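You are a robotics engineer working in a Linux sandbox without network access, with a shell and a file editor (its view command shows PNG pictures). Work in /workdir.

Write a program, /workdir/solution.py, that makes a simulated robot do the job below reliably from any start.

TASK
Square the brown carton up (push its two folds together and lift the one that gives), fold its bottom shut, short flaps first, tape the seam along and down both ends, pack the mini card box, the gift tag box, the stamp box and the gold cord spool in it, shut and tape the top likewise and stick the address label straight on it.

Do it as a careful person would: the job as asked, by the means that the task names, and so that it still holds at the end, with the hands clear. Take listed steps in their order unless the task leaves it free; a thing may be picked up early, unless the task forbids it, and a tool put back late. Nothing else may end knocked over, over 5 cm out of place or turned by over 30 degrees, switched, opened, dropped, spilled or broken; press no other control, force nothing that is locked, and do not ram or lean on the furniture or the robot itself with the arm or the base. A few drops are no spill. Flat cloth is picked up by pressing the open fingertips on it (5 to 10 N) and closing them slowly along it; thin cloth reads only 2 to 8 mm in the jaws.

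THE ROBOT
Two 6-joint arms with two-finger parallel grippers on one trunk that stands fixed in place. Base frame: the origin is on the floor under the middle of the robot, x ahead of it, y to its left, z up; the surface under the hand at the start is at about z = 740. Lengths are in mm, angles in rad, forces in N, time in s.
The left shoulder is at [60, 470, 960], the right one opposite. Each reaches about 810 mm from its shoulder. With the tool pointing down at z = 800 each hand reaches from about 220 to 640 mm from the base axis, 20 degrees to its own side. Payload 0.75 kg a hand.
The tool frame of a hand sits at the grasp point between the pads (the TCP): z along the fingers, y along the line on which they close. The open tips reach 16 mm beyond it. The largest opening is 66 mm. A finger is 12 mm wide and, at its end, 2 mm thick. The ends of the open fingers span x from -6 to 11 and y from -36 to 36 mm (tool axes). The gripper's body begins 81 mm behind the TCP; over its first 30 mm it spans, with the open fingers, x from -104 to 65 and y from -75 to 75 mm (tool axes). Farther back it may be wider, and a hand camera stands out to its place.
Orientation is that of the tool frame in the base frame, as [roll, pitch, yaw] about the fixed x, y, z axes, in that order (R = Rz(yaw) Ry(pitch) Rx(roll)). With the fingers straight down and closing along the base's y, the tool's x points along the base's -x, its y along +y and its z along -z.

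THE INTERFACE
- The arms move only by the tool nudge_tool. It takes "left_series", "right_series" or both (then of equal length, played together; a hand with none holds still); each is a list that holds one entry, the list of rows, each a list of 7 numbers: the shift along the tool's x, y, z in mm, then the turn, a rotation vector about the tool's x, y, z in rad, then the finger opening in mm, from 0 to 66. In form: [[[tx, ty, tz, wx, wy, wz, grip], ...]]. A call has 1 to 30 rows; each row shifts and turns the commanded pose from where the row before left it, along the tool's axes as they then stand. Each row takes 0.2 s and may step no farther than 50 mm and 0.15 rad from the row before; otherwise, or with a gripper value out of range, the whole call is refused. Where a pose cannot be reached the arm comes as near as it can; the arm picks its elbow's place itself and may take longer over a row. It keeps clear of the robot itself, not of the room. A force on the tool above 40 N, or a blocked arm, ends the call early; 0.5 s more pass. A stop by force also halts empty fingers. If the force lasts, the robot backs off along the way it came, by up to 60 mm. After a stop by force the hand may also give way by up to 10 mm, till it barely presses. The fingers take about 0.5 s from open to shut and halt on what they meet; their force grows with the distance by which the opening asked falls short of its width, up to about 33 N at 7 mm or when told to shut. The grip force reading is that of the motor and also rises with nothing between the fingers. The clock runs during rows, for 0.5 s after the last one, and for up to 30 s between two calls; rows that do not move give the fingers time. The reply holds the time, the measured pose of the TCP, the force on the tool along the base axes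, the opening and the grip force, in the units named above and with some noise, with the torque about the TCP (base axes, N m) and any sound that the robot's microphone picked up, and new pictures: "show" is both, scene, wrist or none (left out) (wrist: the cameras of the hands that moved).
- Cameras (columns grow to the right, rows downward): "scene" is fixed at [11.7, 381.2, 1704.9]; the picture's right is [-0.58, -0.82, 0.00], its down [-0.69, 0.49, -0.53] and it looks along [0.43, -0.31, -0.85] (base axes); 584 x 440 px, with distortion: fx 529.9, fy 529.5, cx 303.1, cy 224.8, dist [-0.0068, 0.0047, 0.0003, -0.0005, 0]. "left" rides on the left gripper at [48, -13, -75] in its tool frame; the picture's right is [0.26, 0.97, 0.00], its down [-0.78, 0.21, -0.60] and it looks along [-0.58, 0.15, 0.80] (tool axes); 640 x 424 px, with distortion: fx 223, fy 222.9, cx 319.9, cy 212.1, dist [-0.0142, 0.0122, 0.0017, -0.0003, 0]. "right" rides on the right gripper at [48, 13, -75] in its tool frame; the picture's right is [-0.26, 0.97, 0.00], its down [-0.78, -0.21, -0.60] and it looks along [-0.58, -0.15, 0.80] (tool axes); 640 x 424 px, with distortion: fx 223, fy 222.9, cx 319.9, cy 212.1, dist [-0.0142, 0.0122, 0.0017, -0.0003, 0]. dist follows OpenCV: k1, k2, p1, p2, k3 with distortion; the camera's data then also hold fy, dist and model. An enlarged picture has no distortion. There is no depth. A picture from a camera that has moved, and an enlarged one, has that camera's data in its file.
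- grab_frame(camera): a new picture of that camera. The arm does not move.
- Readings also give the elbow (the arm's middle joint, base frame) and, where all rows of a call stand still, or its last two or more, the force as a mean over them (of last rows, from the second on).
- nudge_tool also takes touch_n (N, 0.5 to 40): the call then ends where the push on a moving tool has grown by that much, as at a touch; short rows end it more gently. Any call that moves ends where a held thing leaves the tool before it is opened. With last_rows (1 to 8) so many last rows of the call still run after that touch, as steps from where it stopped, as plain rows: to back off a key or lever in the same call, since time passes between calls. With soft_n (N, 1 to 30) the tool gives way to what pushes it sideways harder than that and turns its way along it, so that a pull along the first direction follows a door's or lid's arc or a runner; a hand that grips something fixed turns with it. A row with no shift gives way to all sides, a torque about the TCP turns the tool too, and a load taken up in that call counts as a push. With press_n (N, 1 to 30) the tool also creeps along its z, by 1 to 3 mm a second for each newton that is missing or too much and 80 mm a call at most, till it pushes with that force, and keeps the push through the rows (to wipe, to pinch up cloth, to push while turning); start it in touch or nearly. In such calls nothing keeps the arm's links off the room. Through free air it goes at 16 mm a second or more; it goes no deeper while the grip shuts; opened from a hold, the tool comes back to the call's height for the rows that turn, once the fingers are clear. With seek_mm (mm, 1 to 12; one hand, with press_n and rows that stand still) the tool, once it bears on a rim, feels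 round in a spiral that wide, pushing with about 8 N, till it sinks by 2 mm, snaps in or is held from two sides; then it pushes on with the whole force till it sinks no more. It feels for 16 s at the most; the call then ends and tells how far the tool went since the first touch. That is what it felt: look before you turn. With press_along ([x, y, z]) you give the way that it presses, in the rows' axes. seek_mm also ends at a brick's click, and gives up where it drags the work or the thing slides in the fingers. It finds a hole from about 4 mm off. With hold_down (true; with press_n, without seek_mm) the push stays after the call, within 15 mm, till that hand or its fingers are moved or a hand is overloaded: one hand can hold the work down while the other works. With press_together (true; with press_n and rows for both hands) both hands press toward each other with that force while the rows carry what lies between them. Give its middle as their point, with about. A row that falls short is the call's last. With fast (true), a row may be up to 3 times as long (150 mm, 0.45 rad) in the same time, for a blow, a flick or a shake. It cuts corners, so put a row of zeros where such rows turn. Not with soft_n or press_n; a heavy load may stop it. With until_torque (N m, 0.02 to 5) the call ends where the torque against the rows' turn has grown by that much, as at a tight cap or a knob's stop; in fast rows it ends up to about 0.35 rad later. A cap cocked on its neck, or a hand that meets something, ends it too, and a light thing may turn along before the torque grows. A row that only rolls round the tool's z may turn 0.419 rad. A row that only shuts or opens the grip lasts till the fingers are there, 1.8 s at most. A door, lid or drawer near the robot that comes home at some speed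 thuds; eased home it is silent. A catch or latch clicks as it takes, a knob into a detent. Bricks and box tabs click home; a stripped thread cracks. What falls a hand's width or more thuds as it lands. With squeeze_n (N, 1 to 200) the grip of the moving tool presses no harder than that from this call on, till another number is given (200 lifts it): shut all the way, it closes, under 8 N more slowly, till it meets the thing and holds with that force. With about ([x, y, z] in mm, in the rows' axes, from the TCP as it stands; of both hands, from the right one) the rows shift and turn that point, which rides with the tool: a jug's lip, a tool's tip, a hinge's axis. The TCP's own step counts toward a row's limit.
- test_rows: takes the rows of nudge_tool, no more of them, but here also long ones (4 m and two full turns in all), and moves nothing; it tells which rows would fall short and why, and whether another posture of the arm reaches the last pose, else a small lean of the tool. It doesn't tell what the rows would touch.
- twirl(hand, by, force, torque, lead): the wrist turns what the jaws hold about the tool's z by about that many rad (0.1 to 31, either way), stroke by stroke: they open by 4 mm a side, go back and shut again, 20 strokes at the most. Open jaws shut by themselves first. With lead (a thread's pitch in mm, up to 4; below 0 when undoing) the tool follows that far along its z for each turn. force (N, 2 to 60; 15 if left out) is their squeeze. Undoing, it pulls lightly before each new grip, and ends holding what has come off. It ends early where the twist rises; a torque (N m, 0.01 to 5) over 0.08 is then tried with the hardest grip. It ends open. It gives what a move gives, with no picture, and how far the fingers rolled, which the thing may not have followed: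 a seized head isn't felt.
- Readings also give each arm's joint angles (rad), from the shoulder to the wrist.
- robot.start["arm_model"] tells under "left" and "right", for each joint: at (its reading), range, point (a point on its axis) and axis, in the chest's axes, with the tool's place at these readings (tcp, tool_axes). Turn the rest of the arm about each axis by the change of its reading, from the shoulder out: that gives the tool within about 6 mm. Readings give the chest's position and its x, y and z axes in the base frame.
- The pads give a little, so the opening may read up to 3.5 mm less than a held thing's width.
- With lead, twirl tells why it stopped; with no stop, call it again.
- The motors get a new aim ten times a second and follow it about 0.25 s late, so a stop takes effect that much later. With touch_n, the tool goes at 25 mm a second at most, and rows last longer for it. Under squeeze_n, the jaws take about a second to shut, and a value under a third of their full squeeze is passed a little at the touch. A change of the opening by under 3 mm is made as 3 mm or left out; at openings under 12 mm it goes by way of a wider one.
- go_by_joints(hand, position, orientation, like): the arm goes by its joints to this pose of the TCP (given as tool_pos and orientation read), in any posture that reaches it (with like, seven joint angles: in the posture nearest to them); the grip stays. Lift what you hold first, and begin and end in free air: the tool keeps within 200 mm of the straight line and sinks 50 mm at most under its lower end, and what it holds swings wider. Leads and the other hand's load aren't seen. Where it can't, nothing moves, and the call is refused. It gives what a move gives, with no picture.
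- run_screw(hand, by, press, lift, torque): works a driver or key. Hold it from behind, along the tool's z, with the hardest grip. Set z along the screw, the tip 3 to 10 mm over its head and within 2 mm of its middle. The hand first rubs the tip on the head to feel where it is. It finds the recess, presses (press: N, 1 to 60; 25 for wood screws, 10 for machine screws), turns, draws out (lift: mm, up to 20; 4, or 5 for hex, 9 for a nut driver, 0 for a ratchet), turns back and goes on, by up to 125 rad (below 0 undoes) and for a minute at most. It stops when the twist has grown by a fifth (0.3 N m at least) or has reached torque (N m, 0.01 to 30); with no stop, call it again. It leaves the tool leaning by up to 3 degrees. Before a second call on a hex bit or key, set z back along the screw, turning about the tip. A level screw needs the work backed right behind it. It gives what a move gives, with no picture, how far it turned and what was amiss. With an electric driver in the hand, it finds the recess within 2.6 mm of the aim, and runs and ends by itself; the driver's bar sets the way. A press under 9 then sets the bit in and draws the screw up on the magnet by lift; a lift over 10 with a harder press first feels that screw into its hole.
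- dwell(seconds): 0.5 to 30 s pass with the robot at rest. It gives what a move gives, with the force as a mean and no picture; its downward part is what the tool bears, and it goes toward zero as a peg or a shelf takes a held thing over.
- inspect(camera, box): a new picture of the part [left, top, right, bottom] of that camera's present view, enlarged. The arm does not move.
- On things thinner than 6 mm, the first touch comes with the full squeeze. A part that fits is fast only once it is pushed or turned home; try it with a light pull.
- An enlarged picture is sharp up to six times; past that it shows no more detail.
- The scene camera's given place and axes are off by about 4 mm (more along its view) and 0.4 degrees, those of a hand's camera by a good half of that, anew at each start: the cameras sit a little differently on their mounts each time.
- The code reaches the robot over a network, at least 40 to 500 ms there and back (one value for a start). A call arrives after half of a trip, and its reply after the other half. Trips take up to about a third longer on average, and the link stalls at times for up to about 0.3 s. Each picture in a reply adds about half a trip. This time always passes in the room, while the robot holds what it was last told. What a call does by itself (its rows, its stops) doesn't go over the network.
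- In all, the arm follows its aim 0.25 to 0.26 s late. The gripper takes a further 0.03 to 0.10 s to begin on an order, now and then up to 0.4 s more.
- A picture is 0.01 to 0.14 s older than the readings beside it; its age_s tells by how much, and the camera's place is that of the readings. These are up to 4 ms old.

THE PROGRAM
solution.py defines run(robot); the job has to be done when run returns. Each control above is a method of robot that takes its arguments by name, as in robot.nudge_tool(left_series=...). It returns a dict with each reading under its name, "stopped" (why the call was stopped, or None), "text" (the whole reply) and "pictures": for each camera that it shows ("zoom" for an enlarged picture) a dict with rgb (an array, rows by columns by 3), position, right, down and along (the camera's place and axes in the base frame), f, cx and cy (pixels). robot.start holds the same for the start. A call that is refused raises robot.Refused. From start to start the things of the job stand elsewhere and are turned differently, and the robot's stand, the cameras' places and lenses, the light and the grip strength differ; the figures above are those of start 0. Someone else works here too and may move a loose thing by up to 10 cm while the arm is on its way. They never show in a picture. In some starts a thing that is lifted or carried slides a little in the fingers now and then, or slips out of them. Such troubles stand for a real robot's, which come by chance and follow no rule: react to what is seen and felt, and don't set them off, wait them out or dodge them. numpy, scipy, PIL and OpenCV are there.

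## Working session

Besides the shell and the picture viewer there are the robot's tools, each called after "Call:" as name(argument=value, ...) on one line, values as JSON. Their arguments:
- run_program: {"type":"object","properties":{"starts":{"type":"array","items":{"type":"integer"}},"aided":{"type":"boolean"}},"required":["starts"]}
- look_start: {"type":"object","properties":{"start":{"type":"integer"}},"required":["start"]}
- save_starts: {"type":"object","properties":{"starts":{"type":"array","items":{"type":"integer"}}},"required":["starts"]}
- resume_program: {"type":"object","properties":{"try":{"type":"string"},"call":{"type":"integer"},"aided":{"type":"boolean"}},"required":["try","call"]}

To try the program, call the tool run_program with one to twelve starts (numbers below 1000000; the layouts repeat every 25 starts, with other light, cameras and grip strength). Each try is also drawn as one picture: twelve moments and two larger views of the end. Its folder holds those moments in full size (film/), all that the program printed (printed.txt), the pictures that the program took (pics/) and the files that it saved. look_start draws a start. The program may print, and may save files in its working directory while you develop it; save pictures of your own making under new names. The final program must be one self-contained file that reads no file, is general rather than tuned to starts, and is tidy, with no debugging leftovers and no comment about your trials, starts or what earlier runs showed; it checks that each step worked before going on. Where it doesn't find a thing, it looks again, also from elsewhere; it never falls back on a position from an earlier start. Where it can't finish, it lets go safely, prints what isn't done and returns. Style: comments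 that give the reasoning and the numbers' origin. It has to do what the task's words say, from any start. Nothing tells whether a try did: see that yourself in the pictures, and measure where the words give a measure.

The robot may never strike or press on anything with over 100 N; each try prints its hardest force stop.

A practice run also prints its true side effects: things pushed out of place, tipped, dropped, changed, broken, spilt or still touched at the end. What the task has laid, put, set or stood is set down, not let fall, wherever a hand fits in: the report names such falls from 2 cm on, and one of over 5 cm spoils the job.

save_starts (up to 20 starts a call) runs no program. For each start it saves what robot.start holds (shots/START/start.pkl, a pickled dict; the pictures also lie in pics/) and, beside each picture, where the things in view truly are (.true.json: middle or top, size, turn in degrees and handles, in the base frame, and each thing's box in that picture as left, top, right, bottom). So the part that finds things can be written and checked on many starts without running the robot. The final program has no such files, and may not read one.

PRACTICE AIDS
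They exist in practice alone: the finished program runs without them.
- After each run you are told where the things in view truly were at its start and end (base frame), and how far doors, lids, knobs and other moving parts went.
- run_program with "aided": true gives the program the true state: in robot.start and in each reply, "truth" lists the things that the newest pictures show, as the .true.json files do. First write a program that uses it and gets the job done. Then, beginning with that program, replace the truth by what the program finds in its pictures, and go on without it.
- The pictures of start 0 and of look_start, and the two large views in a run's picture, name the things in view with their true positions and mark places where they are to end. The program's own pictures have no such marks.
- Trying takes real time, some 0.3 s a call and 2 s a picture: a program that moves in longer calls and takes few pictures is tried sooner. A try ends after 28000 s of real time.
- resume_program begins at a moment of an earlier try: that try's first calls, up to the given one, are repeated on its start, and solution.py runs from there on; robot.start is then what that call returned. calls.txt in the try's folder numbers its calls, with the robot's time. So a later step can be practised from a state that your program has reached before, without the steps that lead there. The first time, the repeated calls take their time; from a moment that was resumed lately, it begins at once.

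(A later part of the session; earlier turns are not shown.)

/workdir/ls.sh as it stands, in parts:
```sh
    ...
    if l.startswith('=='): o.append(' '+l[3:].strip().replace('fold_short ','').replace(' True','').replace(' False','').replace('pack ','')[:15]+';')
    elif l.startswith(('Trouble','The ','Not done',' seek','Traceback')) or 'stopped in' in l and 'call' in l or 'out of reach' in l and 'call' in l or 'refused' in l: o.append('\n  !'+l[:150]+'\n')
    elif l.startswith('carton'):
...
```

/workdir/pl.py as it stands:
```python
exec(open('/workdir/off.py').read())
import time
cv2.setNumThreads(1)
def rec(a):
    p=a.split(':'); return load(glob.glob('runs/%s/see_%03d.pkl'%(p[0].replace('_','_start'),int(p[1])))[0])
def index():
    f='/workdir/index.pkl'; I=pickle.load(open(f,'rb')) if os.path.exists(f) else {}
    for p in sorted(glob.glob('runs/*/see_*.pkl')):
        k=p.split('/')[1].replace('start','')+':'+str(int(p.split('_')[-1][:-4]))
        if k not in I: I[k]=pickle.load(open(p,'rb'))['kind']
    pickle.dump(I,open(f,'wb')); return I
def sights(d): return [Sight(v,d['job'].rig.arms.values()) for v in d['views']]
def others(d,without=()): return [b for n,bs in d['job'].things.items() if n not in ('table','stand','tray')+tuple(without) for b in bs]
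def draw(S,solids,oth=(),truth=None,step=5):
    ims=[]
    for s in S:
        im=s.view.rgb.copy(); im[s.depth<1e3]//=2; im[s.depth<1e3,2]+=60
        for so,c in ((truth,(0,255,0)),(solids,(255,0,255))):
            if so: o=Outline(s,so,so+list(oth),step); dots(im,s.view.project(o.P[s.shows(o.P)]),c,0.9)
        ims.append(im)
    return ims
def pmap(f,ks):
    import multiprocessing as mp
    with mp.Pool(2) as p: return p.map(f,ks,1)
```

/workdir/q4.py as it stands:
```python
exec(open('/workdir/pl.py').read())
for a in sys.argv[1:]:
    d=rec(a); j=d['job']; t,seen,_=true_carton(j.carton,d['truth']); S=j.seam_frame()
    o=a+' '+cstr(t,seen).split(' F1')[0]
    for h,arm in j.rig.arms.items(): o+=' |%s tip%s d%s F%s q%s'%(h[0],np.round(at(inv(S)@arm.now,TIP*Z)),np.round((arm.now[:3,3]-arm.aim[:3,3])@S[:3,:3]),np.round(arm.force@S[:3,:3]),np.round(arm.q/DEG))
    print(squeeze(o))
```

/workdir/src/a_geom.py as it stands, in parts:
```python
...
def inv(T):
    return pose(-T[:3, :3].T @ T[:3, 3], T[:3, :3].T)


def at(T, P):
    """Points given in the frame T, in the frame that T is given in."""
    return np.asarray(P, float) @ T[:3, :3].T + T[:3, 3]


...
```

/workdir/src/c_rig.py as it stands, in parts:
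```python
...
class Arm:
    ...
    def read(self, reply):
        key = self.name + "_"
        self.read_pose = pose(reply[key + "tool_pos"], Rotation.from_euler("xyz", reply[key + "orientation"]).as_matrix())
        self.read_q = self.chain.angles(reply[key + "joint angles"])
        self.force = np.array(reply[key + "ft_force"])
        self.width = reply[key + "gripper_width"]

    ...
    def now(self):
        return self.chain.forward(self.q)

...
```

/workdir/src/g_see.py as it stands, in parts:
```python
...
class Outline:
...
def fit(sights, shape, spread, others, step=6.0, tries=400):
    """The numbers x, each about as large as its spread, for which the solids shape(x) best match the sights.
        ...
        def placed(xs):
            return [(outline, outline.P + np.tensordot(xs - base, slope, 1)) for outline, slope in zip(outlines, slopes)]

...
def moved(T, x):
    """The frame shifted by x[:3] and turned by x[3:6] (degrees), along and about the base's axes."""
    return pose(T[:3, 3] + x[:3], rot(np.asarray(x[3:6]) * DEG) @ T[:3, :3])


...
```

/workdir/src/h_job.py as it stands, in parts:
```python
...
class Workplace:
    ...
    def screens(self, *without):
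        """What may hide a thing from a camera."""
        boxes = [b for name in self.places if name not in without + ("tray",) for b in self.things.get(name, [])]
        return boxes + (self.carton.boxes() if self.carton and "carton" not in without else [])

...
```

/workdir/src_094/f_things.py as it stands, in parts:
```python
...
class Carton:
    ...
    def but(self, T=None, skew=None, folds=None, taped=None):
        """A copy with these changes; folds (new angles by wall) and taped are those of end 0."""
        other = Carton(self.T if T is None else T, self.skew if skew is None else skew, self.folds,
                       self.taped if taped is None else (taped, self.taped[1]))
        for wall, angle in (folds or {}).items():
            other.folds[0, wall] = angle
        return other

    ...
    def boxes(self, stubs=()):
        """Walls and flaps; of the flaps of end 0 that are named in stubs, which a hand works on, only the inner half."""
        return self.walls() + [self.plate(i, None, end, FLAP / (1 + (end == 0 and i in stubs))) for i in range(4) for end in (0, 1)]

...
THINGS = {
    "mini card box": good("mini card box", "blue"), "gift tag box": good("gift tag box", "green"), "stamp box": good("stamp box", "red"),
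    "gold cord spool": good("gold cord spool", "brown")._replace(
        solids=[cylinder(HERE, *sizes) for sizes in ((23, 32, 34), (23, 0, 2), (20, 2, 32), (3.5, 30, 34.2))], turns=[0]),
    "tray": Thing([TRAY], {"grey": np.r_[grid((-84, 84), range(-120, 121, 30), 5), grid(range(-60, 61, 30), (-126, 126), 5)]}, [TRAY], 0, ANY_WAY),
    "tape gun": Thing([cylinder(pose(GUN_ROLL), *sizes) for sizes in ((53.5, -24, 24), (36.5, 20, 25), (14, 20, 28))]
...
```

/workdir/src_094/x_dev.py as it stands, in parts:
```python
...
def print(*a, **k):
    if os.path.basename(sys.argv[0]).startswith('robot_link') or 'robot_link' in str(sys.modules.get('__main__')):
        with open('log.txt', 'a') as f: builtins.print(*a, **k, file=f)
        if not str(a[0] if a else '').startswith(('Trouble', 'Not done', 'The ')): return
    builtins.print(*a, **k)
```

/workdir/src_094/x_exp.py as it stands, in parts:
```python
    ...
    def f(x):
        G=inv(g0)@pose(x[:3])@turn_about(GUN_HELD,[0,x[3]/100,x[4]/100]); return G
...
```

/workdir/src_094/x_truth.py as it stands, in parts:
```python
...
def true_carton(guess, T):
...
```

Call:
run_program(starts=[203,206,201,205,207,221], aided=true)

```text
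start 203: the program ran to its end; ended at 1559 s after 741 calls; force stops 0; side effects: none; picture: runs/101_start203/film.png
truly, at the start (base frame, mm): brown carton middle [494.0, 77.0, 742.0], turned -98.0 degrees; mini card box middle [605.0, 332.0, 761.0], turned -96.0 degrees; brown carton inside top [449.0, 83.0, 823.0], turned -98.0 degrees; gift tag box middle [515.0, 339.0, 758.0], turned -101.0 degrees; stamp box middle [435.0, 399.0, 759.0], turned -94.0 degrees; gold cord spool middle [421.0, 305.0, 761.0], turned 82.0 degrees; address label middle [456.0, -461.0, 815.0], turned -95.0 degrees; label feeder middle [482.0, -463.0, 777.0], turned -95.0 degrees; goods tray middle [516.0, 344.0, 745.0], turned -98.0 degrees; red t-shirt middle [688.0, -618.0, 779.0], its own corners (two of the hem, then the upper outer ends) [[674.0, -585.0, 746.0], [660.0, -608.0, 746.0], [705.0, -694.0, 745.0], [621.0, -519.0, 745.0]], the middle of its top edge [718.0, -567.0, 745.0], 20% lying open; brown carton left bottom flap middle [411.0, 119.0, 748.0], turned to 0.0 degrees (shut 90.0, open 0.0); shirt basket middle [683.0, -618.0, 765.0], turned -90.0 degrees; brown carton left wall middle [498.0, 107.0, 748.0], turned to 2.0 degrees (shut 90.0, open 0.0); brown carton front bottom flap middle [403.0, 90.0, 742.0], turned to 0.0 degrees (shut 90.0, open 0.0); brown carton left top flap middle [584.0, 95.0, 748.0], turned to 0.0 degrees (shut 90.0, open 0.0); red tape gun middle [516.0, -288.0, 769.0], turned 11.0 degrees
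truly, at the end (base frame, mm): brown carton middle [469.0, 53.0, 792.0], turned -36.0 degrees; address label middle [399.0, -42.0, 845.0], turned 55.0 degrees; brown carton left top flap middle [367.0, 28.0, 839.0], turned to 90.0 degrees (shut 90.0, open 0.0); brown carton back top flap middle [402.0, -50.0, 843.0], turned to 90.2 degrees (shut 90.0, open 0.0); brown carton front top flap middle [445.0, 20.0, 843.0], turned to 90.2 degrees (shut 90.0, open 0.0); brown carton right top flap middle [481.0, -58.0, 838.0], turned to 91.2 degrees (shut 90.0, open 0.0); brown carton back wall middle [378.0, -83.0, 792.0], turned to 92.4 degrees (shut 90.0, open 0.0); brown carton left wall middle [333.0, 50.0, 792.0], turned to 87.6 degrees (shut 90.0, open 0.0); brown carton right wall middle [514.0, -81.0, 792.0], turned to 87.6 degrees (shut 90.0, open 0.0); red tape gun middle [522.0, -291.0, 769.0], turned 8.0 degrees; goods tray middle [516.0, 344.0, 745.0], turned -98.0 degrees; label feeder middle [474.0, -464.0, 777.0], turned -93.0 degrees
truly, parts that move: brown carton left bottom flap turns from 90 (shut) to 0 (open) degrees: 0 at the start, 0 to 151.7 on the way, 89.7 at the end; brown carton left wall turns from 90 (shut) to 0 (open) degrees: 2 at the start, 2 to 134.5 on the way, 87.6 at the end; brown carton front bottom flap turns from 90 (shut) to 0 (open) degrees: 0 at the start, -48.2 to 90.3 on the way, 90 at the end; brown carton left top flap turns from 90 (shut) to 0 (open) degrees: 0 at the start, 0 to 109.7 on the way, 90 at the end; brown carton back bottom flap turns from 90 (shut) to 0 (open) degrees: 0 at the start, -43.5 to 90.4 on the way, 90 at the end; brown carton right bottom flap turns from 90 (shut) to 0 (open) degrees: -0 at the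 start, -0.1 to 154.3 on the way, 89.7 at the end; brown carton back wall turns from 90 (shut) to 0 (open) degrees: 178 at the start, 45.5 to 178 on the way, 92.4 at the end; brown carton right wall turns from 90 (shut) to 0 (open) degrees: 2 at the start, 2 to 134.5 on the way, 87.6 at the end
Trouble: an arm met something that it should not have.
The carton is packed, taped and labelled; the label is 1 degrees off the seam.

start 206: the program ran to its end; ended at 1519 s after 793 calls; force stops 0; side effects: none; picture: runs/101_start206/film.png
truly, at the start (base frame, mm): brown carton middle [470.0, 208.0, 742.0], turned -80.0 degrees; mini card box middle [593.0, 449.0, 761.0], turned -93.0 degrees; brown carton inside top [426.0, 200.0, 823.0], turned -80.0 degrees; gift tag box middle [503.0, 452.0, 758.0], turned -98.0 degrees; stamp box middle [420.0, 508.0, 759.0], turned -91.0 degrees; gold cord spool middle [411.0, 413.0, 761.0], turned 85.0 degrees; address label middle [459.0, -347.0, 815.0], turned -88.0 degrees; brown carton back bottom flap middle [408.0, 34.0, 751.0], turned to 0.0 degrees (shut 90.0, open 0.0); goods tray middle [504.0, 457.0, 745.0], turned -95.0 degrees; brown carton back wall middle [498.0, 51.0, 751.0], turned to 178.0 degrees (shut 90.0, open 0.0); brown carton front bottom flap middle [380.0, 192.0, 742.0], turned to 0.0 degrees (shut 90.0, open 0.0); brown carton left bottom flap middle [378.0, 222.0, 748.0], turned to 0.0 degrees (shut 90.0, open 0.0); brown carton left wall middle [464.0, 238.0, 748.0], turned to 2.0 degrees (shut 90.0, open 0.0); red tape gun middle [515.0, -164.0, 769.0], turned -2.0 degrees; brown carton left top flap middle [550.0, 253.0, 748.0], turned to 0.0 degrees (shut 90.0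, open 0.0); brown carton back top flap middle [588.0, 67.0, 751.0], turned to 0.0 degrees (shut 90.0, open 0.0)
truly, at the end (base frame, mm): brown carton middle [471.0, 56.0, 792.0], turned -36.0 degrees; address label middle [401.0, -43.0, 845.0], turned 54.0 degrees; brown carton left top flap middle [369.0, 31.0, 839.0], turned to 90.0 degrees (shut 90.0, open 0.0); brown carton back top flap middle [404.0, -47.0, 843.0], turned to 90.2 degrees (shut 90.0, open 0.0); brown carton front top flap middle [447.0, 23.0, 843.0], turned to 90.2 degrees (shut 90.0, open 0.0); brown carton right top flap middle [482.0, -55.0, 839.0], turned to 90.0 degrees (shut 90.0, open 0.0); brown carton left wall middle [335.0, 54.0, 792.0], turned to 87.6 degrees (shut 90.0, open 0.0); brown carton back wall middle [380.0, -80.0, 792.0], turned to 92.4 degrees (shut 90.0, open 0.0); brown carton right wall middle [516.0, -78.0, 792.0], turned to 87.6 degrees (shut 90.0, open 0.0); label feeder middle [485.0, -346.0, 777.0], turned -88.0 degrees; red tape gun middle [519.0, -171.0, 769.0], turned 1.0 degrees
truly, parts that move: brown carton back bottom flap turns from 90 (shut) to 0 (open) degrees: 0 at the start, -41.9 to 90.4 on the way, 90 at the end; brown carton back wall turns from 90 (shut) to 0 (open) degrees: 178 at the start, 45 to 178 on the way, 92.4 at the end; brown carton front bottom flap turns from 90 (shut) to 0 (open) degrees: 0 at the start, -49.3 to 90.4 on the way, 90 at the end; brown carton left bottom flap turns from 90 (shut) to 0 (open) degrees: 0 at the start, 0 to 156.5 on the way, 89.7 at the end; brown carton left wall turns from 90 (shut) to 0 (open) degrees: 2 at the start, 2 to 135 on the way, 87.6 at the end; brown carton left top flap turns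 from 90 (shut) to 0 (open) degrees: 0 at the start, 0 to 109.6 on the way, 90 at the end; brown carton back top flap turns from 90 (shut) to 0 (open) degrees: 0 at the start, -48.5 to 90.3 on the way, 90.2 at the end; brown carton front top flap turns from 90 (shut) to 0 (open) degrees: 0 at the start, -49 to 90.3 on the way, 90.2 at the end
Trouble: the tape did not run off in one piece.
The carton is packed, taped and labelled; the label is 0 degrees off the seam.

start 201: the program ran to its end; ended at 1347 s after 722 calls; force stops 0; side effects: none; picture: runs/101_start201/film.png
truly, at the start (base frame, mm): brown carton middle [378.0, 127.0, 742.0], turned -97.0 degrees; mini card box middle [526.0, 371.0, 761.0], turned -96.0 degrees; brown carton inside top [334.0, 132.0, 823.0], turned -97.0 degrees; gift tag box middle [436.0, 378.0, 758.0], turned -101.0 degrees; stamp box middle [355.0, 438.0, 759.0], turned -94.0 degrees; gold cord spool middle [342.0, 344.0, 761.0], turned 82.0 degrees; address label middle [331.0, -429.0, 815.0], turned -70.0 degrees; brown carton back bottom flap middle [267.0, -20.0, 751.0], turned to 0.0 degrees (shut 90.0, open 0.0); brown carton back wall middle [358.0, -32.0, 751.0], turned to 178.0 degrees (shut 90.0, open 0.0); brown carton front bottom flap middle [287.0, 138.0, 742.0], turned to 0.0 degrees (shut 90.0, open 0.0); brown carton left bottom flap middle [295.0, 168.0, 748.0], turned to 0.0 degrees (shut 90.0, open 0.0); brown carton back top flap middle [448.0, -44.0, 751.0], turned to 0.0 degrees (shut 90.0, open 0.0); brown carton left wall middle [382.0, 157.0, 748.0], turned to 2.0 degrees (shut 90.0, open 0.0); goods tray middle [437.0, 383.0, 745.0], turned -98.0 degrees; brown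 carton front top flap middle [469.0, 115.0, 742.0], turned to 0.0 degrees (shut 90.0, open 0.0); brown carton left top flap middle [469.0, 145.0, 748.0], turned to 0.0 degrees (shut 90.0, open 0.0)
truly, at the end (base frame, mm): brown carton middle [469.0, 67.0, 792.0], turned -36.0 degrees; address label middle [399.0, -28.0, 845.0], turned -126.0 degrees; brown carton left top flap middle [366.0, 43.0, 839.0], turned to 89.9 degrees (shut 90.0, open 0.0); brown carton back top flap middle [401.0, -36.0, 843.0], turned to 90.2 degrees (shut 90.0, open 0.0); brown carton front top flap middle [445.0, 34.0, 843.0], turned to 90.2 degrees (shut 90.0, open 0.0); brown carton right top flap middle [479.0, -44.0, 839.0], turned to 89.9 degrees (shut 90.0, open 0.0); brown carton left wall middle [333.0, 66.0, 792.0], turned to 87.6 degrees (shut 90.0, open 0.0); brown carton back wall middle [377.0, -68.0, 792.0], turned to 92.4 degrees (shut 90.0, open 0.0); red tape gun middle [432.0, -227.0, 769.0], turned 0.0 degrees; brown carton right wall middle [513.0, -67.0, 792.0], turned to 87.6 degrees (shut 90.0, open 0.0); brown carton left bottom flap middle [366.0, 43.0, 745.0], turned to 89.7 degrees (shut 90.0, open 0.0); label feeder middle [355.0, -420.0, 777.0], turned -70.0 degrees; goods tray middle [437.0, 383.0, 745.0], turned -98.0 degrees
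truly, parts that move: brown carton back bottom flap turns from 90 (shut) to 0 (open) degrees: 0 at the start, -40.5 to 90.4 on the way, 90 at the end; brown carton back wall turns from 90 (shut) to 0 (open) degrees: 178 at the start, 45 to 178 on the way, 92.4 at the end; brown carton front bottom flap turns from 90 (shut) to 0 (open) degrees: 0 at the start, -48.7 to 90.4 on the way, 90 at the end; brown carton left bottom flap turns from 90 (shut) to 0 (open) degrees: 0 at the start, 0 to 151.4 on the way, 89.7 at the end; brown carton back top flap turns from 90 (shut) to 0 (open) degrees: 0 at the start, -48.3 to 90.3 on the way, 90.2 at the end; brown carton left wall turns from 90 (shut) to 0 (open) degrees: 2 at the start, 2 to 135 on the way, 87.6 at the end; brown carton front top flap turns from 90 (shut) to 0 (open) degrees: 0 at the start, -43.5 to 90.3 on the way, 90.2 at the end; brown carton left top flap turns from 90 (shut) to 0 (open) degrees: 0 at the start, 0 to 109.7 on the way, 89.9 at the end
The carton is packed, taped and labelled; the label is 0 degrees off the seam.

start 205: the program ran to its end; ended at 1462 s after 724 calls; force stops 0; side effects: none; picture: runs/101_start205/film.png
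truly, at the start (base frame, mm): brown carton middle [475.0, 57.0, 742.0], turned -97.0 degrees; mini card box middle [552.0, 329.0, 761.0], turned -77.0 degrees; brown carton inside top [431.0, 63.0, 823.0], turned -97.0 degrees; gift tag box middle [465.0, 306.0, 758.0], turned -82.0 degrees; stamp box middle [369.0, 336.0, 759.0], turned -75.0 degrees; gold cord spool middle [388.0, 243.0, 761.0], turned 101.0 degrees; address label middle [389.0, -504.0, 815.0], turned -105.0 degrees; brown carton back bottom flap middle [366.0, -91.0, 751.0], turned to 0.0 degrees (shut 90.0, open 0.0); brown carton back wall middle [457.0, -101.0, 751.0], turned to 178.0 degrees (shut 90.0, open 0.0); goods tray middle [464.0, 311.0, 745.0], turned -79.0 degrees; brown carton front bottom flap middle [385.0, 68.0, 742.0], turned to 0.0 degrees (shut 90.0, open 0.0); brown carton left bottom flap middle [392.0, 98.0, 748.0], turned to 0.0 degrees (shut 90.0, open 0.0); brown carton back top flap middle [547.0, -112.0, 751.0], turned to 0.0 degrees (shut 90.0, open 0.0); brown carton left wall middle [479.0, 87.0, 748.0], turned to 2.0 degrees (shut 90.0, open 0.0); brown carton front top flap middle [566.0, 47.0, 742.0], turned to 0.0 degrees (shut 90.0, open 0.0); red tape gun middle [483.0, -313.0, 769.0], turned -8.0 degrees
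truly, at the end (base frame, mm): brown carton middle [460.0, 50.0, 792.0], turned -37.0 degrees; address label middle [390.0, -47.0, 845.0], turned 53.0 degrees; brown carton left top flap middle [357.0, 26.0, 839.0], turned to 90.0 degrees (shut 90.0, open 0.0); brown carton back top flap middle [392.0, -53.0, 843.0], turned to 90.2 degrees (shut 90.0, open 0.0); brown carton front top flap middle [436.0, 17.0, 843.0], turned to 90.2 degrees (shut 90.0, open 0.0); brown carton back wall middle [367.0, -85.0, 792.0], turned to 92.4 degrees (shut 90.0, open 0.0); brown carton right top flap middle [470.0, -62.0, 837.0], turned to 93.7 degrees (shut 90.0, open 0.0); brown carton left wall middle [324.0, 49.0, 792.0], turned to 87.6 degrees (shut 90.0, open 0.0); brown carton right wall middle [503.0, -85.0, 792.0], turned to 87.6 degrees (shut 90.0, open 0.0); red tape gun middle [490.0, -316.0, 769.0], turned -3.0 degrees; goods tray middle [464.0, 311.0, 745.0], turned -79.0 degrees; label feeder middle [413.0, -511.0, 777.0], turned -105.0 degrees
truly, parts that move: brown carton back bottom flap turns from 90 (shut) to 0 (open) degrees: 0 at the start, -37.4 to 90.5 on the way, 90 at the end; brown carton back wall turns from 90 (shut) to 0 (open) degrees: 178 at the start, 45 to 178 on the way, 92.4 at the end; brown carton front bottom flap turns from 90 (shut) to 0 (open) degrees: 0 at the start, -49 to 90.4 on the way, 90 at the end; brown carton left bottom flap turns from 90 (shut) to 0 (open) degrees: 0 at the start, 0 to 151.9 on the way, 89.7 at the end; brown carton back top flap turns from 90 (shut) to 0 (open) degrees: 0 at the start, -48.1 to 90.4 on the way, 90.2 at the end; brown carton left wall turns from 90 (shut) to 0 (open) degrees: 2 at the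 start, 2 to 135 on the way, 87.6 at the end; brown carton front top flap turns from 90 (shut) to 0 (open) degrees: 0 at the start, -43.1 to 90.4 on the way, 90.2 at the end; brown carton left top flap turns from 90 (shut) to 0 (open) degrees: 0 at the start, 0 to 109.7 on the way, 90 at the end
The carton is packed, taped and labelled; the label is 0 degrees off the seam.

start 207: the program ran to its end; ended at 1816 s after 866 calls; force stops 0; side effects: none; picture: runs/101_start207/film.png
truly, at the start (base frame, mm): brown carton middle [488.0, 144.0, 742.0], turned -83.0 degrees; mini card box middle [591.0, 432.0, 761.0], turned -74.0 degrees; brown carton inside top [444.0, 139.0, 823.0], turned -83.0 degrees; gift tag box middle [505.0, 405.0, 758.0], turned -79.0 degrees; stamp box middle [408.0, 431.0, 759.0], turned -72.0 degrees; gold cord spool middle [431.0, 338.0, 761.0], turned 104.0 degrees; address label middle [442.0, -415.0, 815.0], turned -101.0 degrees; brown carton back bottom flap middle [416.0, -26.0, 751.0], turned to 0.0 degrees (shut 90.0, open 0.0); brown carton right bottom flap middle [424.0, -55.0, 745.0], turned to -0.0 degrees (shut 90.0, open 0.0); brown carton front bottom flap middle [397.0, 133.0, 742.0], turned to 0.0 degrees (shut 90.0, open 0.0); brown carton back wall middle [507.0, -15.0, 751.0], turned to 178.0 degrees (shut 90.0, open 0.0); brown carton left bottom flap middle [398.0, 164.0, 748.0], turned to 0.0 degrees (shut 90.0, open 0.0); brown carton left wall middle [485.0, 174.0, 748.0], turned to 2.0 degrees (shut 90.0, open 0.0); goods tray middle [504.0, 410.0, 745.0], turned -76.0 degrees; brown carton back top flap middle [598.0, -4.0, 751.0], turned to 0.0 degrees (shut 90.0, open 0.0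); red tape gun middle [489.0, -218.0, 769.0], turned 7.0 degrees
truly, at the end (base frame, mm): brown carton middle [468.0, 58.0, 792.0], turned -36.0 degrees; address label middle [397.0, -39.0, 845.0], turned 54.0 degrees; brown carton left top flap middle [365.0, 34.0, 839.0], turned to 89.9 degrees (shut 90.0, open 0.0); brown carton back top flap middle [400.0, -45.0, 843.0], turned to 90.2 degrees (shut 90.0, open 0.0); brown carton front top flap middle [444.0, 25.0, 843.0], turned to 90.2 degrees (shut 90.0, open 0.0); brown carton left wall middle [332.0, 56.0, 792.0], turned to 87.6 degrees (shut 90.0, open 0.0); brown carton right top flap middle [478.0, -54.0, 839.0], turned to 90.0 degrees (shut 90.0, open 0.0); brown carton back wall middle [376.0, -78.0, 792.0], turned to 92.4 degrees (shut 90.0, open 0.0); brown carton right wall middle [512.0, -77.0, 792.0], turned to 87.6 degrees (shut 90.0, open 0.0); red tape gun middle [503.0, -220.0, 769.0], turned 0.0 degrees; label feeder middle [468.0, -420.0, 777.0], turned -101.0 degrees; brown carton right bottom flap middle [478.0, -54.0, 745.0], turned to 89.7 degrees (shut 90.0, open 0.0); goods tray middle [504.0, 410.0, 745.0], turned -76.0 degrees
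truly, parts that move: brown carton back bottom flap turns from 90 (shut) to 0 (open) degrees: 0 at the start, -40.7 to 90.4 on the way, 90 at the end; brown carton right bottom flap turns from 90 (shut) to 0 (open) degrees: -0 at the start, -0.1 to 154.8 on the way, 89.7 at the end; brown carton front bottom flap turns from 90 (shut) to 0 (open) degrees: 0 at the start, -48.1 to 90.4 on the way, 90 at the end; brown carton back wall turns from 90 (shut) to 0 (open) degrees: 178 at the start, 45 to 178 on the way, 92.4 at the end; brown carton left bottom flap turns from 90 (shut) to 0 (open) degrees: 0 at the start, 0 to 151.8 on the way, 89.7 at the end; brown carton left wall turns from 90 (shut) to 0 (open) degrees: 2 at the start, 2 to 135 on the way, 87.6 at the end; brown carton back top flap turns from 90 (shut) to 0 (open) degrees: 0 at the start, -48.5 to 90.3 on the way, 90.2 at the end; brown carton right top flap turns from 90 (shut) to 0 (open) degrees: -0 at the start, -0 to 150 on the way, 90 at the end
Trouble: the tape does not cover the seam and both ends.
Trouble: an arm met something that it should not have.
The carton is packed, taped and labelled; the label is 0 degrees off the seam.

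start 221: the program ran to its end; ended at 1290 s after 707 calls; force stops 0; side effects: none; picture: runs/101_start221/film.png
truly, at the start (base frame, mm): brown carton middle [399.0, 60.0, 742.0], turned -84.0 degrees; mini card box middle [480.0, 320.0, 761.0], turned -90.0 degrees; brown carton inside top [355.0, 55.0, 823.0], turned -84.0 degrees; gift tag box middle [390.0, 318.0, 758.0], turned -95.0 degrees; stamp box middle [304.0, 370.0, 759.0], turned -88.0 degrees; gold cord spool middle [300.0, 275.0, 761.0], turned 88.0 degrees; address label middle [347.0, -482.0, 815.0], turned -93.0 degrees; goods tray middle [390.0, 323.0, 745.0], turned -92.0 degrees; brown carton back bottom flap middle [325.0, -109.0, 751.0], turned to 0.0 degrees (shut 90.0, open 0.0); brown carton front bottom flap middle [308.0, 50.0, 742.0], turned to 0.0 degrees (shut 90.0, open 0.0); brown carton left bottom flap middle [309.0, 81.0, 748.0], turned to 0.0 degrees (shut 90.0, open 0.0); brown carton back wall middle [415.0, -100.0, 751.0], turned to 178.0 degrees (shut 90.0, open 0.0); brown carton left wall middle [396.0, 90.0, 748.0], turned to 2.0 degrees (shut 90.0, open 0.0); brown carton back top flap middle [506.0, -90.0, 751.0], turned to 0.0 degrees (shut 90.0, open 0.0); brown carton left top flap middle [483.0, 98.0, 748.0], turned to 0.0 degrees (shut 90.0, open 0.0); brown carton front top flap middle [490.0, 69.0, 742.0], turned to 0.0 degrees (shut 90.0, open 0.0)
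truly, at the end (base frame, mm): brown carton middle [470.0, 50.0, 792.0], turned -37.0 degrees; address label middle [402.0, -48.0, 845.0], turned 53.0 degrees; brown carton left top flap middle [367.0, 27.0, 839.0], turned to 89.9 degrees (shut 90.0, open 0.0); brown carton back top flap middle [401.0, -52.0, 843.0], turned to 90.2 degrees (shut 90.0, open 0.0); brown carton front top flap middle [445.0, 18.0, 843.0], turned to 90.2 degrees (shut 90.0, open 0.0); brown carton right top flap middle [479.0, -61.0, 837.0], turned to 93.2 degrees (shut 90.0, open 0.0); brown carton back wall middle [376.0, -84.0, 792.0], turned to 92.4 degrees (shut 90.0, open 0.0); brown carton left wall middle [334.0, 50.0, 792.0], turned to 87.6 degrees (shut 90.0, open 0.0); red tape gun middle [442.0, -276.0, 769.0], turned 16.0 degrees; brown carton right wall middle [512.0, -85.0, 792.0], turned to 87.6 degrees (shut 90.0, open 0.0); goods tray middle [390.0, 323.0, 745.0], turned -92.0 degrees; brown carton left bottom flap middle [367.0, 27.0, 745.0], turned to 89.7 degrees (shut 90.0, open 0.0); label feeder middle [373.0, -484.0, 777.0], turned -93.0 degrees
truly, parts that move: brown carton back bottom flap turns from 90 (shut) to 0 (open) degrees: 0 at the start, -41.9 to 90.4 on the way, 90 at the end; brown carton front bottom flap turns from 90 (shut) to 0 (open) degrees: 0 at the start, -48.6 to 90.3 on the way, 90 at the end; brown carton left bottom flap turns from 90 (shut) to 0 (open) degrees: 0 at the start, 0 to 151.4 on the way, 89.7 at the end; brown carton back wall turns from 90 (shut) to 0 (open) degrees: 178 at the start, 45 to 178 on the way, 92.4 at the end; brown carton left wall turns from 90 (shut) to 0 (open) degrees: 2 at the start, 2 to 135 on the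 way, 87.6 at the end; brown carton back top flap turns from 90 (shut) to 0 (open) degrees: 0 at the start, -47.8 to 90.4 on the way, 90.2 at the end; brown carton left top flap turns from 90 (shut) to 0 (open) degrees: 0 at the start, 0 to 109.6 on the way, 89.9 at the end; brown carton front top flap turns from 90 (shut) to 0 (open) degrees: 0 at the start, -42.2 to 90.4 on the way, 90.2 at the end
The carton is packed, taped and labelled; the label is 0 degrees off the seam.
```

```bash
cd /workdir; sed -i "s/startswith(('Trouble','The ','Not done',' seek','Traceback'))/startswith(('Trouble','The ','Not done',' seek','Traceback',' Traceback',\" ['\",'A move'))/" ls.sh; sh ls.sh 101 | uniq | cut -c1-900
```

```text
#### runs/101_start201
 0 survey; 61 square_up; room [378. 125.] -97.12 18.71 -> [515. 125.] -102.00 2.48 3.46 floor [-1.27 0.82] [-1.66 -2.03] 100 stand_up; 116 flare; 148 right; 170 left; 192 crease_long; 232 seal; tape TTTTTTTTTTTTTTTTTT--- 330 roll; 345 stand_up; 360 flare; 393 mini card b; 419 gift tag bo; 449 stamp box; 474 gold cord s; 499 right; 521 left; 540 crease_long; 578 seal; tape TTTTTTTTTTTTTTTTTT--- 674 take_label; 687 lay_label; 704 press_label; label at [ -3.22 -35.54 -0.38] 0.09 label at [ -3.12 -35.56 -0.31] 0.13
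  !The carton is packed, taped and labelled; the label is 0 degrees off the seam.

carton err median 3
#### runs/101_start203
 0 survey; 61 square_up; room [492. 77.] -97.93 1.24 -> [500. 85.] -82.00 1.08 1.97 floor [-0.25 -0.29] [-2.83 -2.01] 98 stand_up; 114 flare; 145 right; 167 left; 189 crease_long; 229 seal; tape TTTTTTTTTTTTTTTTTT--- 323 roll; 338 stand_up; 354 flare; 387 mini card b;
  ! [call 403] stopped in row 4 (left hand): the held thing left the tool; the commanded pose is now the measured one
  !A move ended early: stopped in row 4 (left hand): the held thing left the tool; the commanded pose is now the measured one.
  !Trouble: an arm met something that it should not have.
  ! ['pack', 'move', 'ran']
  ! seek 0.74
 414 mini card b; 439 gift tag bo; 467 stamp box; 494 gold cord s; 518 right; 540 left; 559 crease_long; 597 seal; tape TTTTTTTTTTTTTTTTTTT-- 690 take_label; 704 lay_label; 724 press_label; label at [ -4.3 -36.54 0.24] 0.67 label at [ -4.16 -36.66 -0.28] 0.56
  !The carton is packed, taped and labelled; the label is 1 degrees off the seam.

carton err median 3
#### runs/101_start205
 0 survey; 61 square_up; room [481. 60.] -96.27 3.17 -> [515. 52.] -90.00 1.78 2.63 floor [-1.93 0.6 ] [-0.19 -2.58] 98 stand_up; 114 flare; 146 right; 168 left; 190 crease_long; 230 seal; [314] rip, snap tape TTTTTTTTTTTTTTTTTT--- 328 roll; 343 stand_up; 358 flare; 391 mini card b; 421 gift tag bo; 446 stamp box; 473 gold cord s; 499 right; 521 left; 540 crease_long; 578 seal; tape TTTTTTTTTTTTTTTTTTTT- 673 take_label;
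  ! [call 687] stopped in row 5 (right hand): the held thing left the tool; the commanded pose is now the measured one
  !A move ended early: stopped in row 5 (right hand): the held thing left the tool; the commanded pose is now the measured one.
 690 lay_label; 707 press_label; label at [ -2.33 -37.4 -0.18] 0.15 label at [ -2.17 -37.48 -0.23] 0.12
  !The carton is packed, taped and labelled; the label is 0 degrees off the seam.

carton err median 9
#### runs/101_start206
 0 survey; 61 square_up; room [470. 209.] -79.69 3.34 -> [485. 193.] -82.00 2.64 6.93 floor [-0.75 -0.2 ] [-1.9 -2.89] 100 stand_up; 116 flare; 147 right; 168 left; 190 crease_long; 230 seal; $ pick take up the tape gun right 8.79  $ pick take up the tape gun right 8.53 
  !Trouble: the tape did not run off in one piece.
  ! ['seal', 'tape', 'lay']
  ! seek 0.80
  ?carton [295] K[418 -9 870] hd -32 skew 88 F0[91,54,77,54] err 21 TRUE K[418 -9 871] hd -32 skew 88 F0[92,53,93,53] 
 307 seal; tape TTTTTTTTTTTTTTTTTTTTT 406 roll; 421 stand_up; 437 flare; 470 mini card b; 496 gift tag bo; 521 stamp box; 547 gold cord s; 571 right; 593 left; 612 crease_long; 650 seal; tape TTTTTTTTTTTTTTTTTT.-- 742 take_label; 757 lay_label; 776 press_label; label at [ -2.51 -37.46 1.08] 0.02 label at [ -2.49 -37.62 0.4 ] 0.05
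  !The carton is packed, taped and labelled; the label is 0 degrees off the seam.

carton err median 2
#### runs/101_start207
 0 survey; 61 square_up; room [489. 142.] -83.43 0.08 -> [500. 134.] -86.00 1.10 3.08 floor [0.34 0.16] [-4.2 -2.86] 100 stand_up; 116 flare; 149 right; 171 left; 193 crease_long; 233 seal; tape TTTTTTTTTTTTTTTTTT..-
  !Trouble: the tape does not cover the seam and both ends.
  ! ['seal']
  ! seek 0.66
  ?carton [334] K[422 -18 873] hd -34 skew 88 F0[86,89,88,70] err 30 TRUE K[420 -17 871] hd -34 skew 88 F0[92,90,91,90] 
  ?carton [339] K[422 -18 872] hd -34 skew 88 F0[86,92,84,69] err 29 TRUE K[420 -17 871] hd -34 skew 88 F0[92,90,91,90] 
 339 seal;
  ! [call 370] stopped in row 9 (right hand): the held thing left the tool; the commanded pose is now the measured one
  !A move ended early: stopped in row 9 (right hand): the held thing left the tool; the commanded pose is now the measured one.
  !Trouble: an arm met something that it should not have.
  ! ['seal', 'take_gun', 'move', 'ran']
  ! seek 0.60
 385 seal; tape TTTTTTTTTTTTTTTTTT--- 483 roll; 498 stand_up; 513 flare; 546 mini card b; 574 gift tag bo; 598 stamp box; 624 gold cord s; 648 right; 670 left; 689 crease_long; 727 seal; [801] snap, rip, snap, rip tape TTTTTTTTTTTTTTTTTTT-- 815 take_label; 829 lay_label; 849 press_label; label at [ -2.3 -37.47 -0.23] 0.34 label at [ -2.2 -37.43 -0.13] 0.43
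  !The carton is packed, taped and labelled; the label is 0 degrees off the seam.

carton err median 4
#### runs/101_start221
 0 survey; 61 square_up; room [397. 63.] -83.77 14.82 -> [515. 79.] -98.00 2.15 2.99 floor [-1.27 1.02] [-0.77 -0.83] 98 stand_up; 113 flare; 145 right; 167 left; 189 crease_long; 229 seal; tape TTTTTTTTTTTTTTTTTT--- 321 roll; 336 stand_up; 352 flare; 385 mini card b; 412 gift tag bo; 434 stamp box; 460 gold cord s; 486 right; 508 left; 527 crease_long; 565 seal; tape TTTTTTTTTTTTTTTTTTT-- 659 take_label; 672 lay_label; 690 press_label; label at [ 1.12 -36.81 -0.32] 0.36 label at [ 0.92 -36.76 -0.11] 0.34
  !The carton is packed, taped and labelled; the label is 0 degrees off the seam.

carton err median 5
```

```bash
cd /workdir; cat > lt.sh <<'E'
# lt.sh run_start from to : taping details
d=$(ls -d runs/$(echo $1 | sed 's/_/_start/')); awk -v a=$2 '/^== /{n=$2} n==a' $d/log.txt | grep -E 'lay \(|roller|heard|Trouble|shut|  tape|carton \[' | sed 's/  */ /g; s/\[call \([0-9]*\)\] heard:/\1/; s/np.float64//g; s/\. / /g; s/\.\]/]/g; s/\[ /[/g; s/F1\[.*//; s/up\[[^]]*\]//' | awk '/^ [0-9]+ /{printf "%s;", $0; next} {print}' | cut -c1-140
E
sh lt.sh 101_206 230 | head -14; echo; sh lt.sh 101_207 233 | tail -17 | head -15; echo; sh lt.sh 101_207 727 | tail -12; cat q5.py
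```

```text
 shut [-40.63 1.69 2.8 ] 0.83
carton [248] K[415 -21 870] hd -35  skew 88 F0[90,90,90,90] err 4
 roller [269] [150 5 34] axis [0 -57 -3] w22 err [0 2 -4 1 2 -3]
 roller [273] [143 1 -14] axis [1 -57 -1] w22 err [0 2 -4 0 2 -3]
 lay (125.30,-36) [114 -1 -26] [12 8 -8]
 lay (125.30,-36) [93 -0 -12] [13 7 -9]
 280 rip; lay (125.30,-5) [88 -0 17] [7 -0 -12]
 roller [284] [106 7 18] axis [0 -57 -2] w22 err [0 1 -3 1 2 -3]
 lay (96,11.80) [98 -2 9] [1 0 2]
 lay (88,11.80) [97 -1 8] [5 8 2]
 lay (20,11.80) [27 -3 9] [4 7 2]
Trouble: the tape did not run off in one piece.
 290 snap;carton [295] K[418 -9 870] hd -32  skew 88 F0[91,54,77,54] err 21 TRUE K[418 -9 871] hd -32 up[0 0 57] skew 88 F0[92,53,93,53] 
carton [307] K[409 0 871] hd -34  skew 88 F0[93,54,86,54] err 10

 290 rip, rip; lay (20,11.80) [31 -1 10] [4 8 2]
 roller [295] [17 3 20] axis [-1 -57 -1] w22 err [3 1 -2 4 1 -2]
 lay (26,11.80) [27 -0 11] [0 1 9]
 302 rip, rip; lay (-40,11.80) [-35 -2 12] [2 7 4]
 303 rip, rip; lay (-110,11.80) [-113 0 9] [4 -6 1]
 roller [307] [-141 -5 -4] axis [-1 -57 0] w22 err [5 2 1 5 2 1]
 lay (-125.30,-25) [-113 -1 -13] [-8 10 -10]
 313 rip; lay (-125.30,-25) [-96 -2 10] [-4 -1 -3]
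 314 rip; lay (-125.30,-43) [-95 -1 -2] [-5 -0 1]
 316 snap;carton [330] K[422 -18 871] hd -34  skew 88 F0[90,90,90,90] err 4
 tape left 8 8 8 8 8 8 8 8 7 7 7 7 7 7 6 9 9 8 - - -
 tape right 5 5 4 4 4 4 4 4 4 5 5 5 6 6 6 - - - - - -
 tape scene - - - - - - - - - - - 7 7 7 - - - - 3 2 -
 tape TTTTTTTTTTTTTTTTTT..-
Trouble: the tape does not cover the seam and both ends.

 lay (26,11.80) [27 -0 11] [2 1 7]
 788 rip; lay (-40,11.80) [-38 -4 10] [2 0 1]
 789 rip, rip, rip; lay (-110,11.80) [-111 -3 9] [6 -7 3]
 roller [793] [-142 -4 -1] axis [-1 -57 -1] w22 err [5 2 0 4 2 0]
 lay (-125.30,-25) [-117 -2 -13] [-10 8 -11]
 799 rip; lay (-125.30,-25) [-100 -1 10] [-7 2 -4]
 800 rip; lay (-125.30,-43) [-99 -0 -3] [-0 -9 1]
 801 snap, rip, snap, rip; 802 snap;carton [815] K[424 -10 793] hd -37  skew 93 F0[90,90,90,90] err 3
 tape left 8 8 8 8 8 8 8 8 8 7 7 7 7 7 6 9 8 7 - - -
 tape right - - 5 4 4 4 4 4 4 5 5 5 5 6 6 - - - 4 - -
 tape scene - - - - - - - - - - - 6 7 - - - - - - - -
 tape TTTTTTTTTTTTTTTTTTT--
exec(open('/workdir/pl.py').read())
ims=[]
for a in sys.argv[1:]:
    d=rec(a.strip("+")); j=d['job']; t=true_carton(j.carton,d['truth'])[0] if d['truth'] else j.carton
    if t.T[2,2]<-.7: t=t.upended()
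    j.carton=t; S=j.seam_frame()
    for sg in (1,-1) if a.endswith("+") else (-1,):
        W=S@pose([sg*114,0,0],axes(sg*X,y=Z))
        v=max(d['views'],key=lambda v:unit(v.eye-W[:3,3])@W[:3,2])
        ims.append(rect(v,W,(-60,60),(-100,20),0.4))
save("a",ims,5,0.8)
```

```bash
cd /workdir; python3 q4.py 101_206:248 101_206:273 101_206:284 101_206:295 | cut -c1-110; ls runs/101_start207/see_8[1-6]* runs/101_start207/see_33* runs/101_start205/see_3[23]* | sed 's/.*start//' | tr '\n' ' '; python3 q5.py 101_207:330 101_207:815 101_207:866 101_205:328 101_206:406 101_206:742 101_203:690 101_205:673 101_221:659 101_201:674
```

```text
101_206:248 K[413 -21 871] hd -36 up[0 0 57] skew 88 F0[92,90,93,90] |l tip[-41 2 3] d[12 -5 41] F[-7 1 24] q[
101_206:273 K[424 -15 871] hd -33 up[0 0 57] skew 88 F0[92,90,93,90] |l tip[-36 11 3] d[16 4 41] F[2 1 23] q[-
101_206:284 K[423 -16 871] hd -33 up[0 0 57] skew 88 F0[92,90,93,90] |l tip[-36 11 3] d[17 3 41] F[1 0 22] q[-
101_206:295 K[418 -9 871] hd -32 up[0 0 57] skew 88 F0[92,53,93,53] |l tip[-81 10 96] d[1 1 0] F[-1 1 -5] q[-6
205/see_328.pkl 205/see_332.pkl 207/see_330.pkl 207/see_334.pkl 207/see_339.pkl 207/see_815.pkl 207/see_819.pkl 207/see_826.pkl 207/see_840.pkl 207/see_842.pkl 207/see_854.pkl 207/see_866.pkl 
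```

View /workdir/v/a.png

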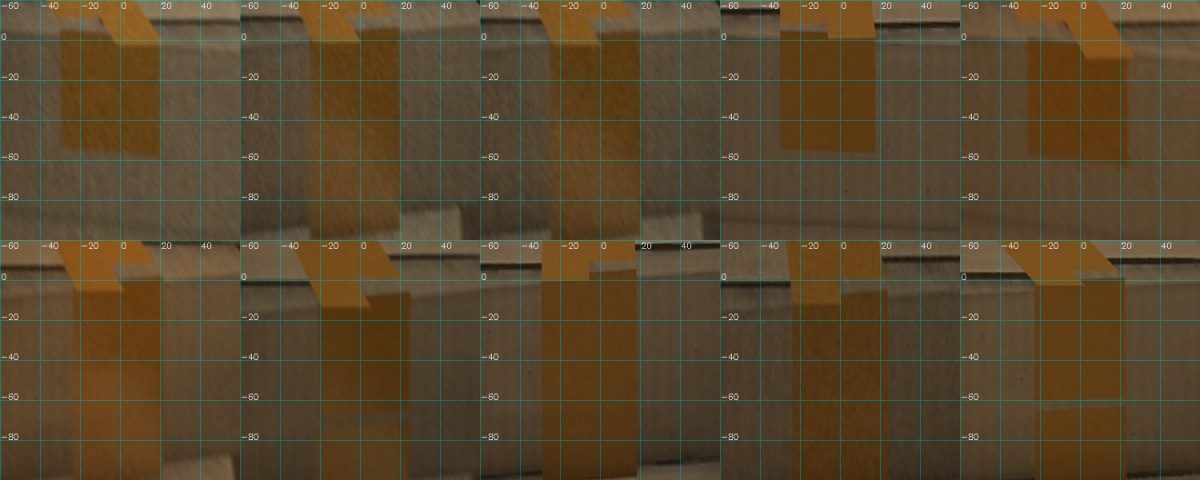

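```bash
cd /workdir; grep -A3 "take up the tape gun" runs/101_start206/log.txt | grep -E "take up|#" | cut -c1-130 | head -12; grep -h "take up the tape gun" runs/101_start20[1357]/log.txt runs/094*/log.txt | awk '{printf "%s ", $8}'; python3 q4.py 101_206:253 101_206:269 2>&1 | cut -c1-90 | tail -2; ls runs/101_start206/see_2[4-7]* | sed 's/.*see_//' | tr '\n' ' '
```

```text
   pick take up the tape gun right 8.79 (-10,13,45,-15)
       #0 short 15 ball[-16 -71 -78] at[ 470 -130 863] strain 0.1[ 29 45 79 -161 -60 20]
       #2 short 10 ball[ 56 13 -81] at[ 566 -263 865] strain 0.0[ 13 43 84 -105 -69 4]
   pick take up the tape gun right 8.53 (-10,11,45,-15)
       #0 short 15 ball[ -8 -62 -86] at[ 479 -138 865] strain 0.3[ 29 46 77 -163 -61 22]
       #2 short 10 ball[ 56 13 -81] at[ 567 -264 865] strain 0.0[ 13 44 83 -106 -69 4]
   pick take up the tape gun right 4.38 (-10,14,60,-15)
   pick take up the tape gun right 4.03 (-10,12,60,-15)
   pick take up the tape gun right 3.49 (0,13,45,-15)
       #0 short -0 ball[ -8 -62 -86] at[ 471 -147 867] strain 0.5[ 30 41 87 -165 -47 21]
   pick take up the tape gun right 3.40 (0,13,45,-15)
       #0 short -0 ball[ -8 -62 -86] at[ 472 -147 867] strain 0.4[ 30 41 86 -165 -47 21]
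2.92 2.84 2.92 2.85 2.95 2.88 2.96 2.89 2.96 2.88 2.95 2.88 3.07 2.99 3.05 2.98 3.18 3.10 3.19 3.12 3.70 3.63 3.74 3.71 3.02 2.93 3.02 2.93 2.75 2.68 2.79 2.69 6.29 5.97 3.59 3.56   File "<string>", line 5, in rec
IndexError: list index out of range
248.pkl 252.pkl 269.pkl 273.pkl 
```

```bash
cd /workdir; cat > r3.py <<'E'
exec(open('/workdir/pl.py').read())
I=index(); ks=[k for k,v in I.items() if v=='see_held_gun' and k[:3] in ('101',)]
def one(k):
    d=rec(k); job=d['job']; S=sights(d); c=job.carton
    gun=placed(job.rig.right.now@inv(job.grip),THINGS['tape gun'].bulk)
    t=true_carton(c,d['truth'])[0]
    x,_,share=fit(S,lambda x:c.but(T=moved(c.T,x)).boxes(),[6,6,1,0.3,0.3,2],gun+job.screens('carton'),12.0)
    n=c.but(T=moved(c.T,x)); E=[[110,0,54],[-110,0,54]]
    e=lambda c:at(inv(t.T)@c.T,E)[:,1]
    return k,share,*e(c),*e(n)
R=pmap(one,ks)
for i in range(0,len(R)):
    r=R[i]
    if i==0 or R[i-1][0][:7]!=r[0][:7] or int(r[0][8:])-int(R[i-1][0][8:])>30: print('\n'+r[0],end=' ')
    print('%.2f(%.0f,%.0f>%.0f,%.0f)'%r[1:],end=' ')
E
python3 r3.py
```

```text
101_201:267 0.79(1,-0>-1,-2) 0.82(1,-0>-1,-1) 0.80(1,-0>-1,-2) 0.77(-2,-2>-0,-2) 0.50(-1,-2>-1,-2) 
101_201:614 0.77(-1,-1>-1,-1) 0.86(-1,-1>-1,-2) 0.79(-1,-1>-1,-2) 0.73(-1,-1>1,-1) 0.71(-1,-1>-2,-4) 
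101_203:263 0.79(3,1>1,-2) 0.80(3,1>-0,-1) 0.67(3,1>-0,-1) 0.76(1,-2>-0,-1) 0.56(3,-0>2,-0) 
101_203:631 0.76(2,-1>1,-4) 0.82(2,-1>0,0) 0.68(2,-1>2,-1) 0.75(2,-1>-1,-2) 0.46(2,-1>3,2) 
101_205:265 0.60(9,7>9,7) 0.79(9,7>7,5) 0.80(9,7>7,5) 0.83(6,4>7,5) 0.85(7,5>9,5) 
101_205:616 0.60(8,6>8,6) 0.80(8,7>8,6) 0.81(8,7>8,6) 0.82(8,6>8,6) 0.81(8,6>8,6) 
101_206:269 0.68(-15,-5>-13,-8) 0.85(-15,-5>-1,0) 0.73(-15,-4>-2,1) 
101_206:344 0.82(-3,-2>-1,-1) 0.85(-2,-2>0,0) 0.75(-2,-1>-0,-0) 0.74(-3,-2>0,-0) 0.56(-1,0>-1,-2) 
101_206:684 0.82(2,-0>1,-0) 0.85(2,-0>1,1) 0.81(2,-0>2,1) 0.79(2,-0>1,1) 0.60(2,-0>1,0) 
101_207:270 0.67(3,1>1,-1) 0.76(3,1>1,-0) 0.70(3,1>1,-0) 0.69(1,-1>-1,1) 0.55(2,-1>-1,-0) 
101_207:423 0.67(4,-2>-1,-5) 0.50(4,-2>0,-6) 0.47(4,-2>4,-3) 0.63(-2,-8>-1,-1) 0.59(0,-7>-1,-2) 
101_207:759 0.74(1,1>0,0) 0.80(1,1>0,-1) 0.74(1,0>0,-1) 0.71(1,1>1,1) 0.54(1,0>0,1) 
101_221:262 0.50(2,1>3,1) 0.79(2,1>1,0) 0.80(2,1>1,-1) 0.83(2,-1>2,0) 0.79(3,0>1,-0) 
101_221:600 0.55(1,1>1,1) 0.81(1,1>2,0) 0.81(1,1>2,-1) 0.79(1,1>2,1) 0.80(1,1>3,1) 
```

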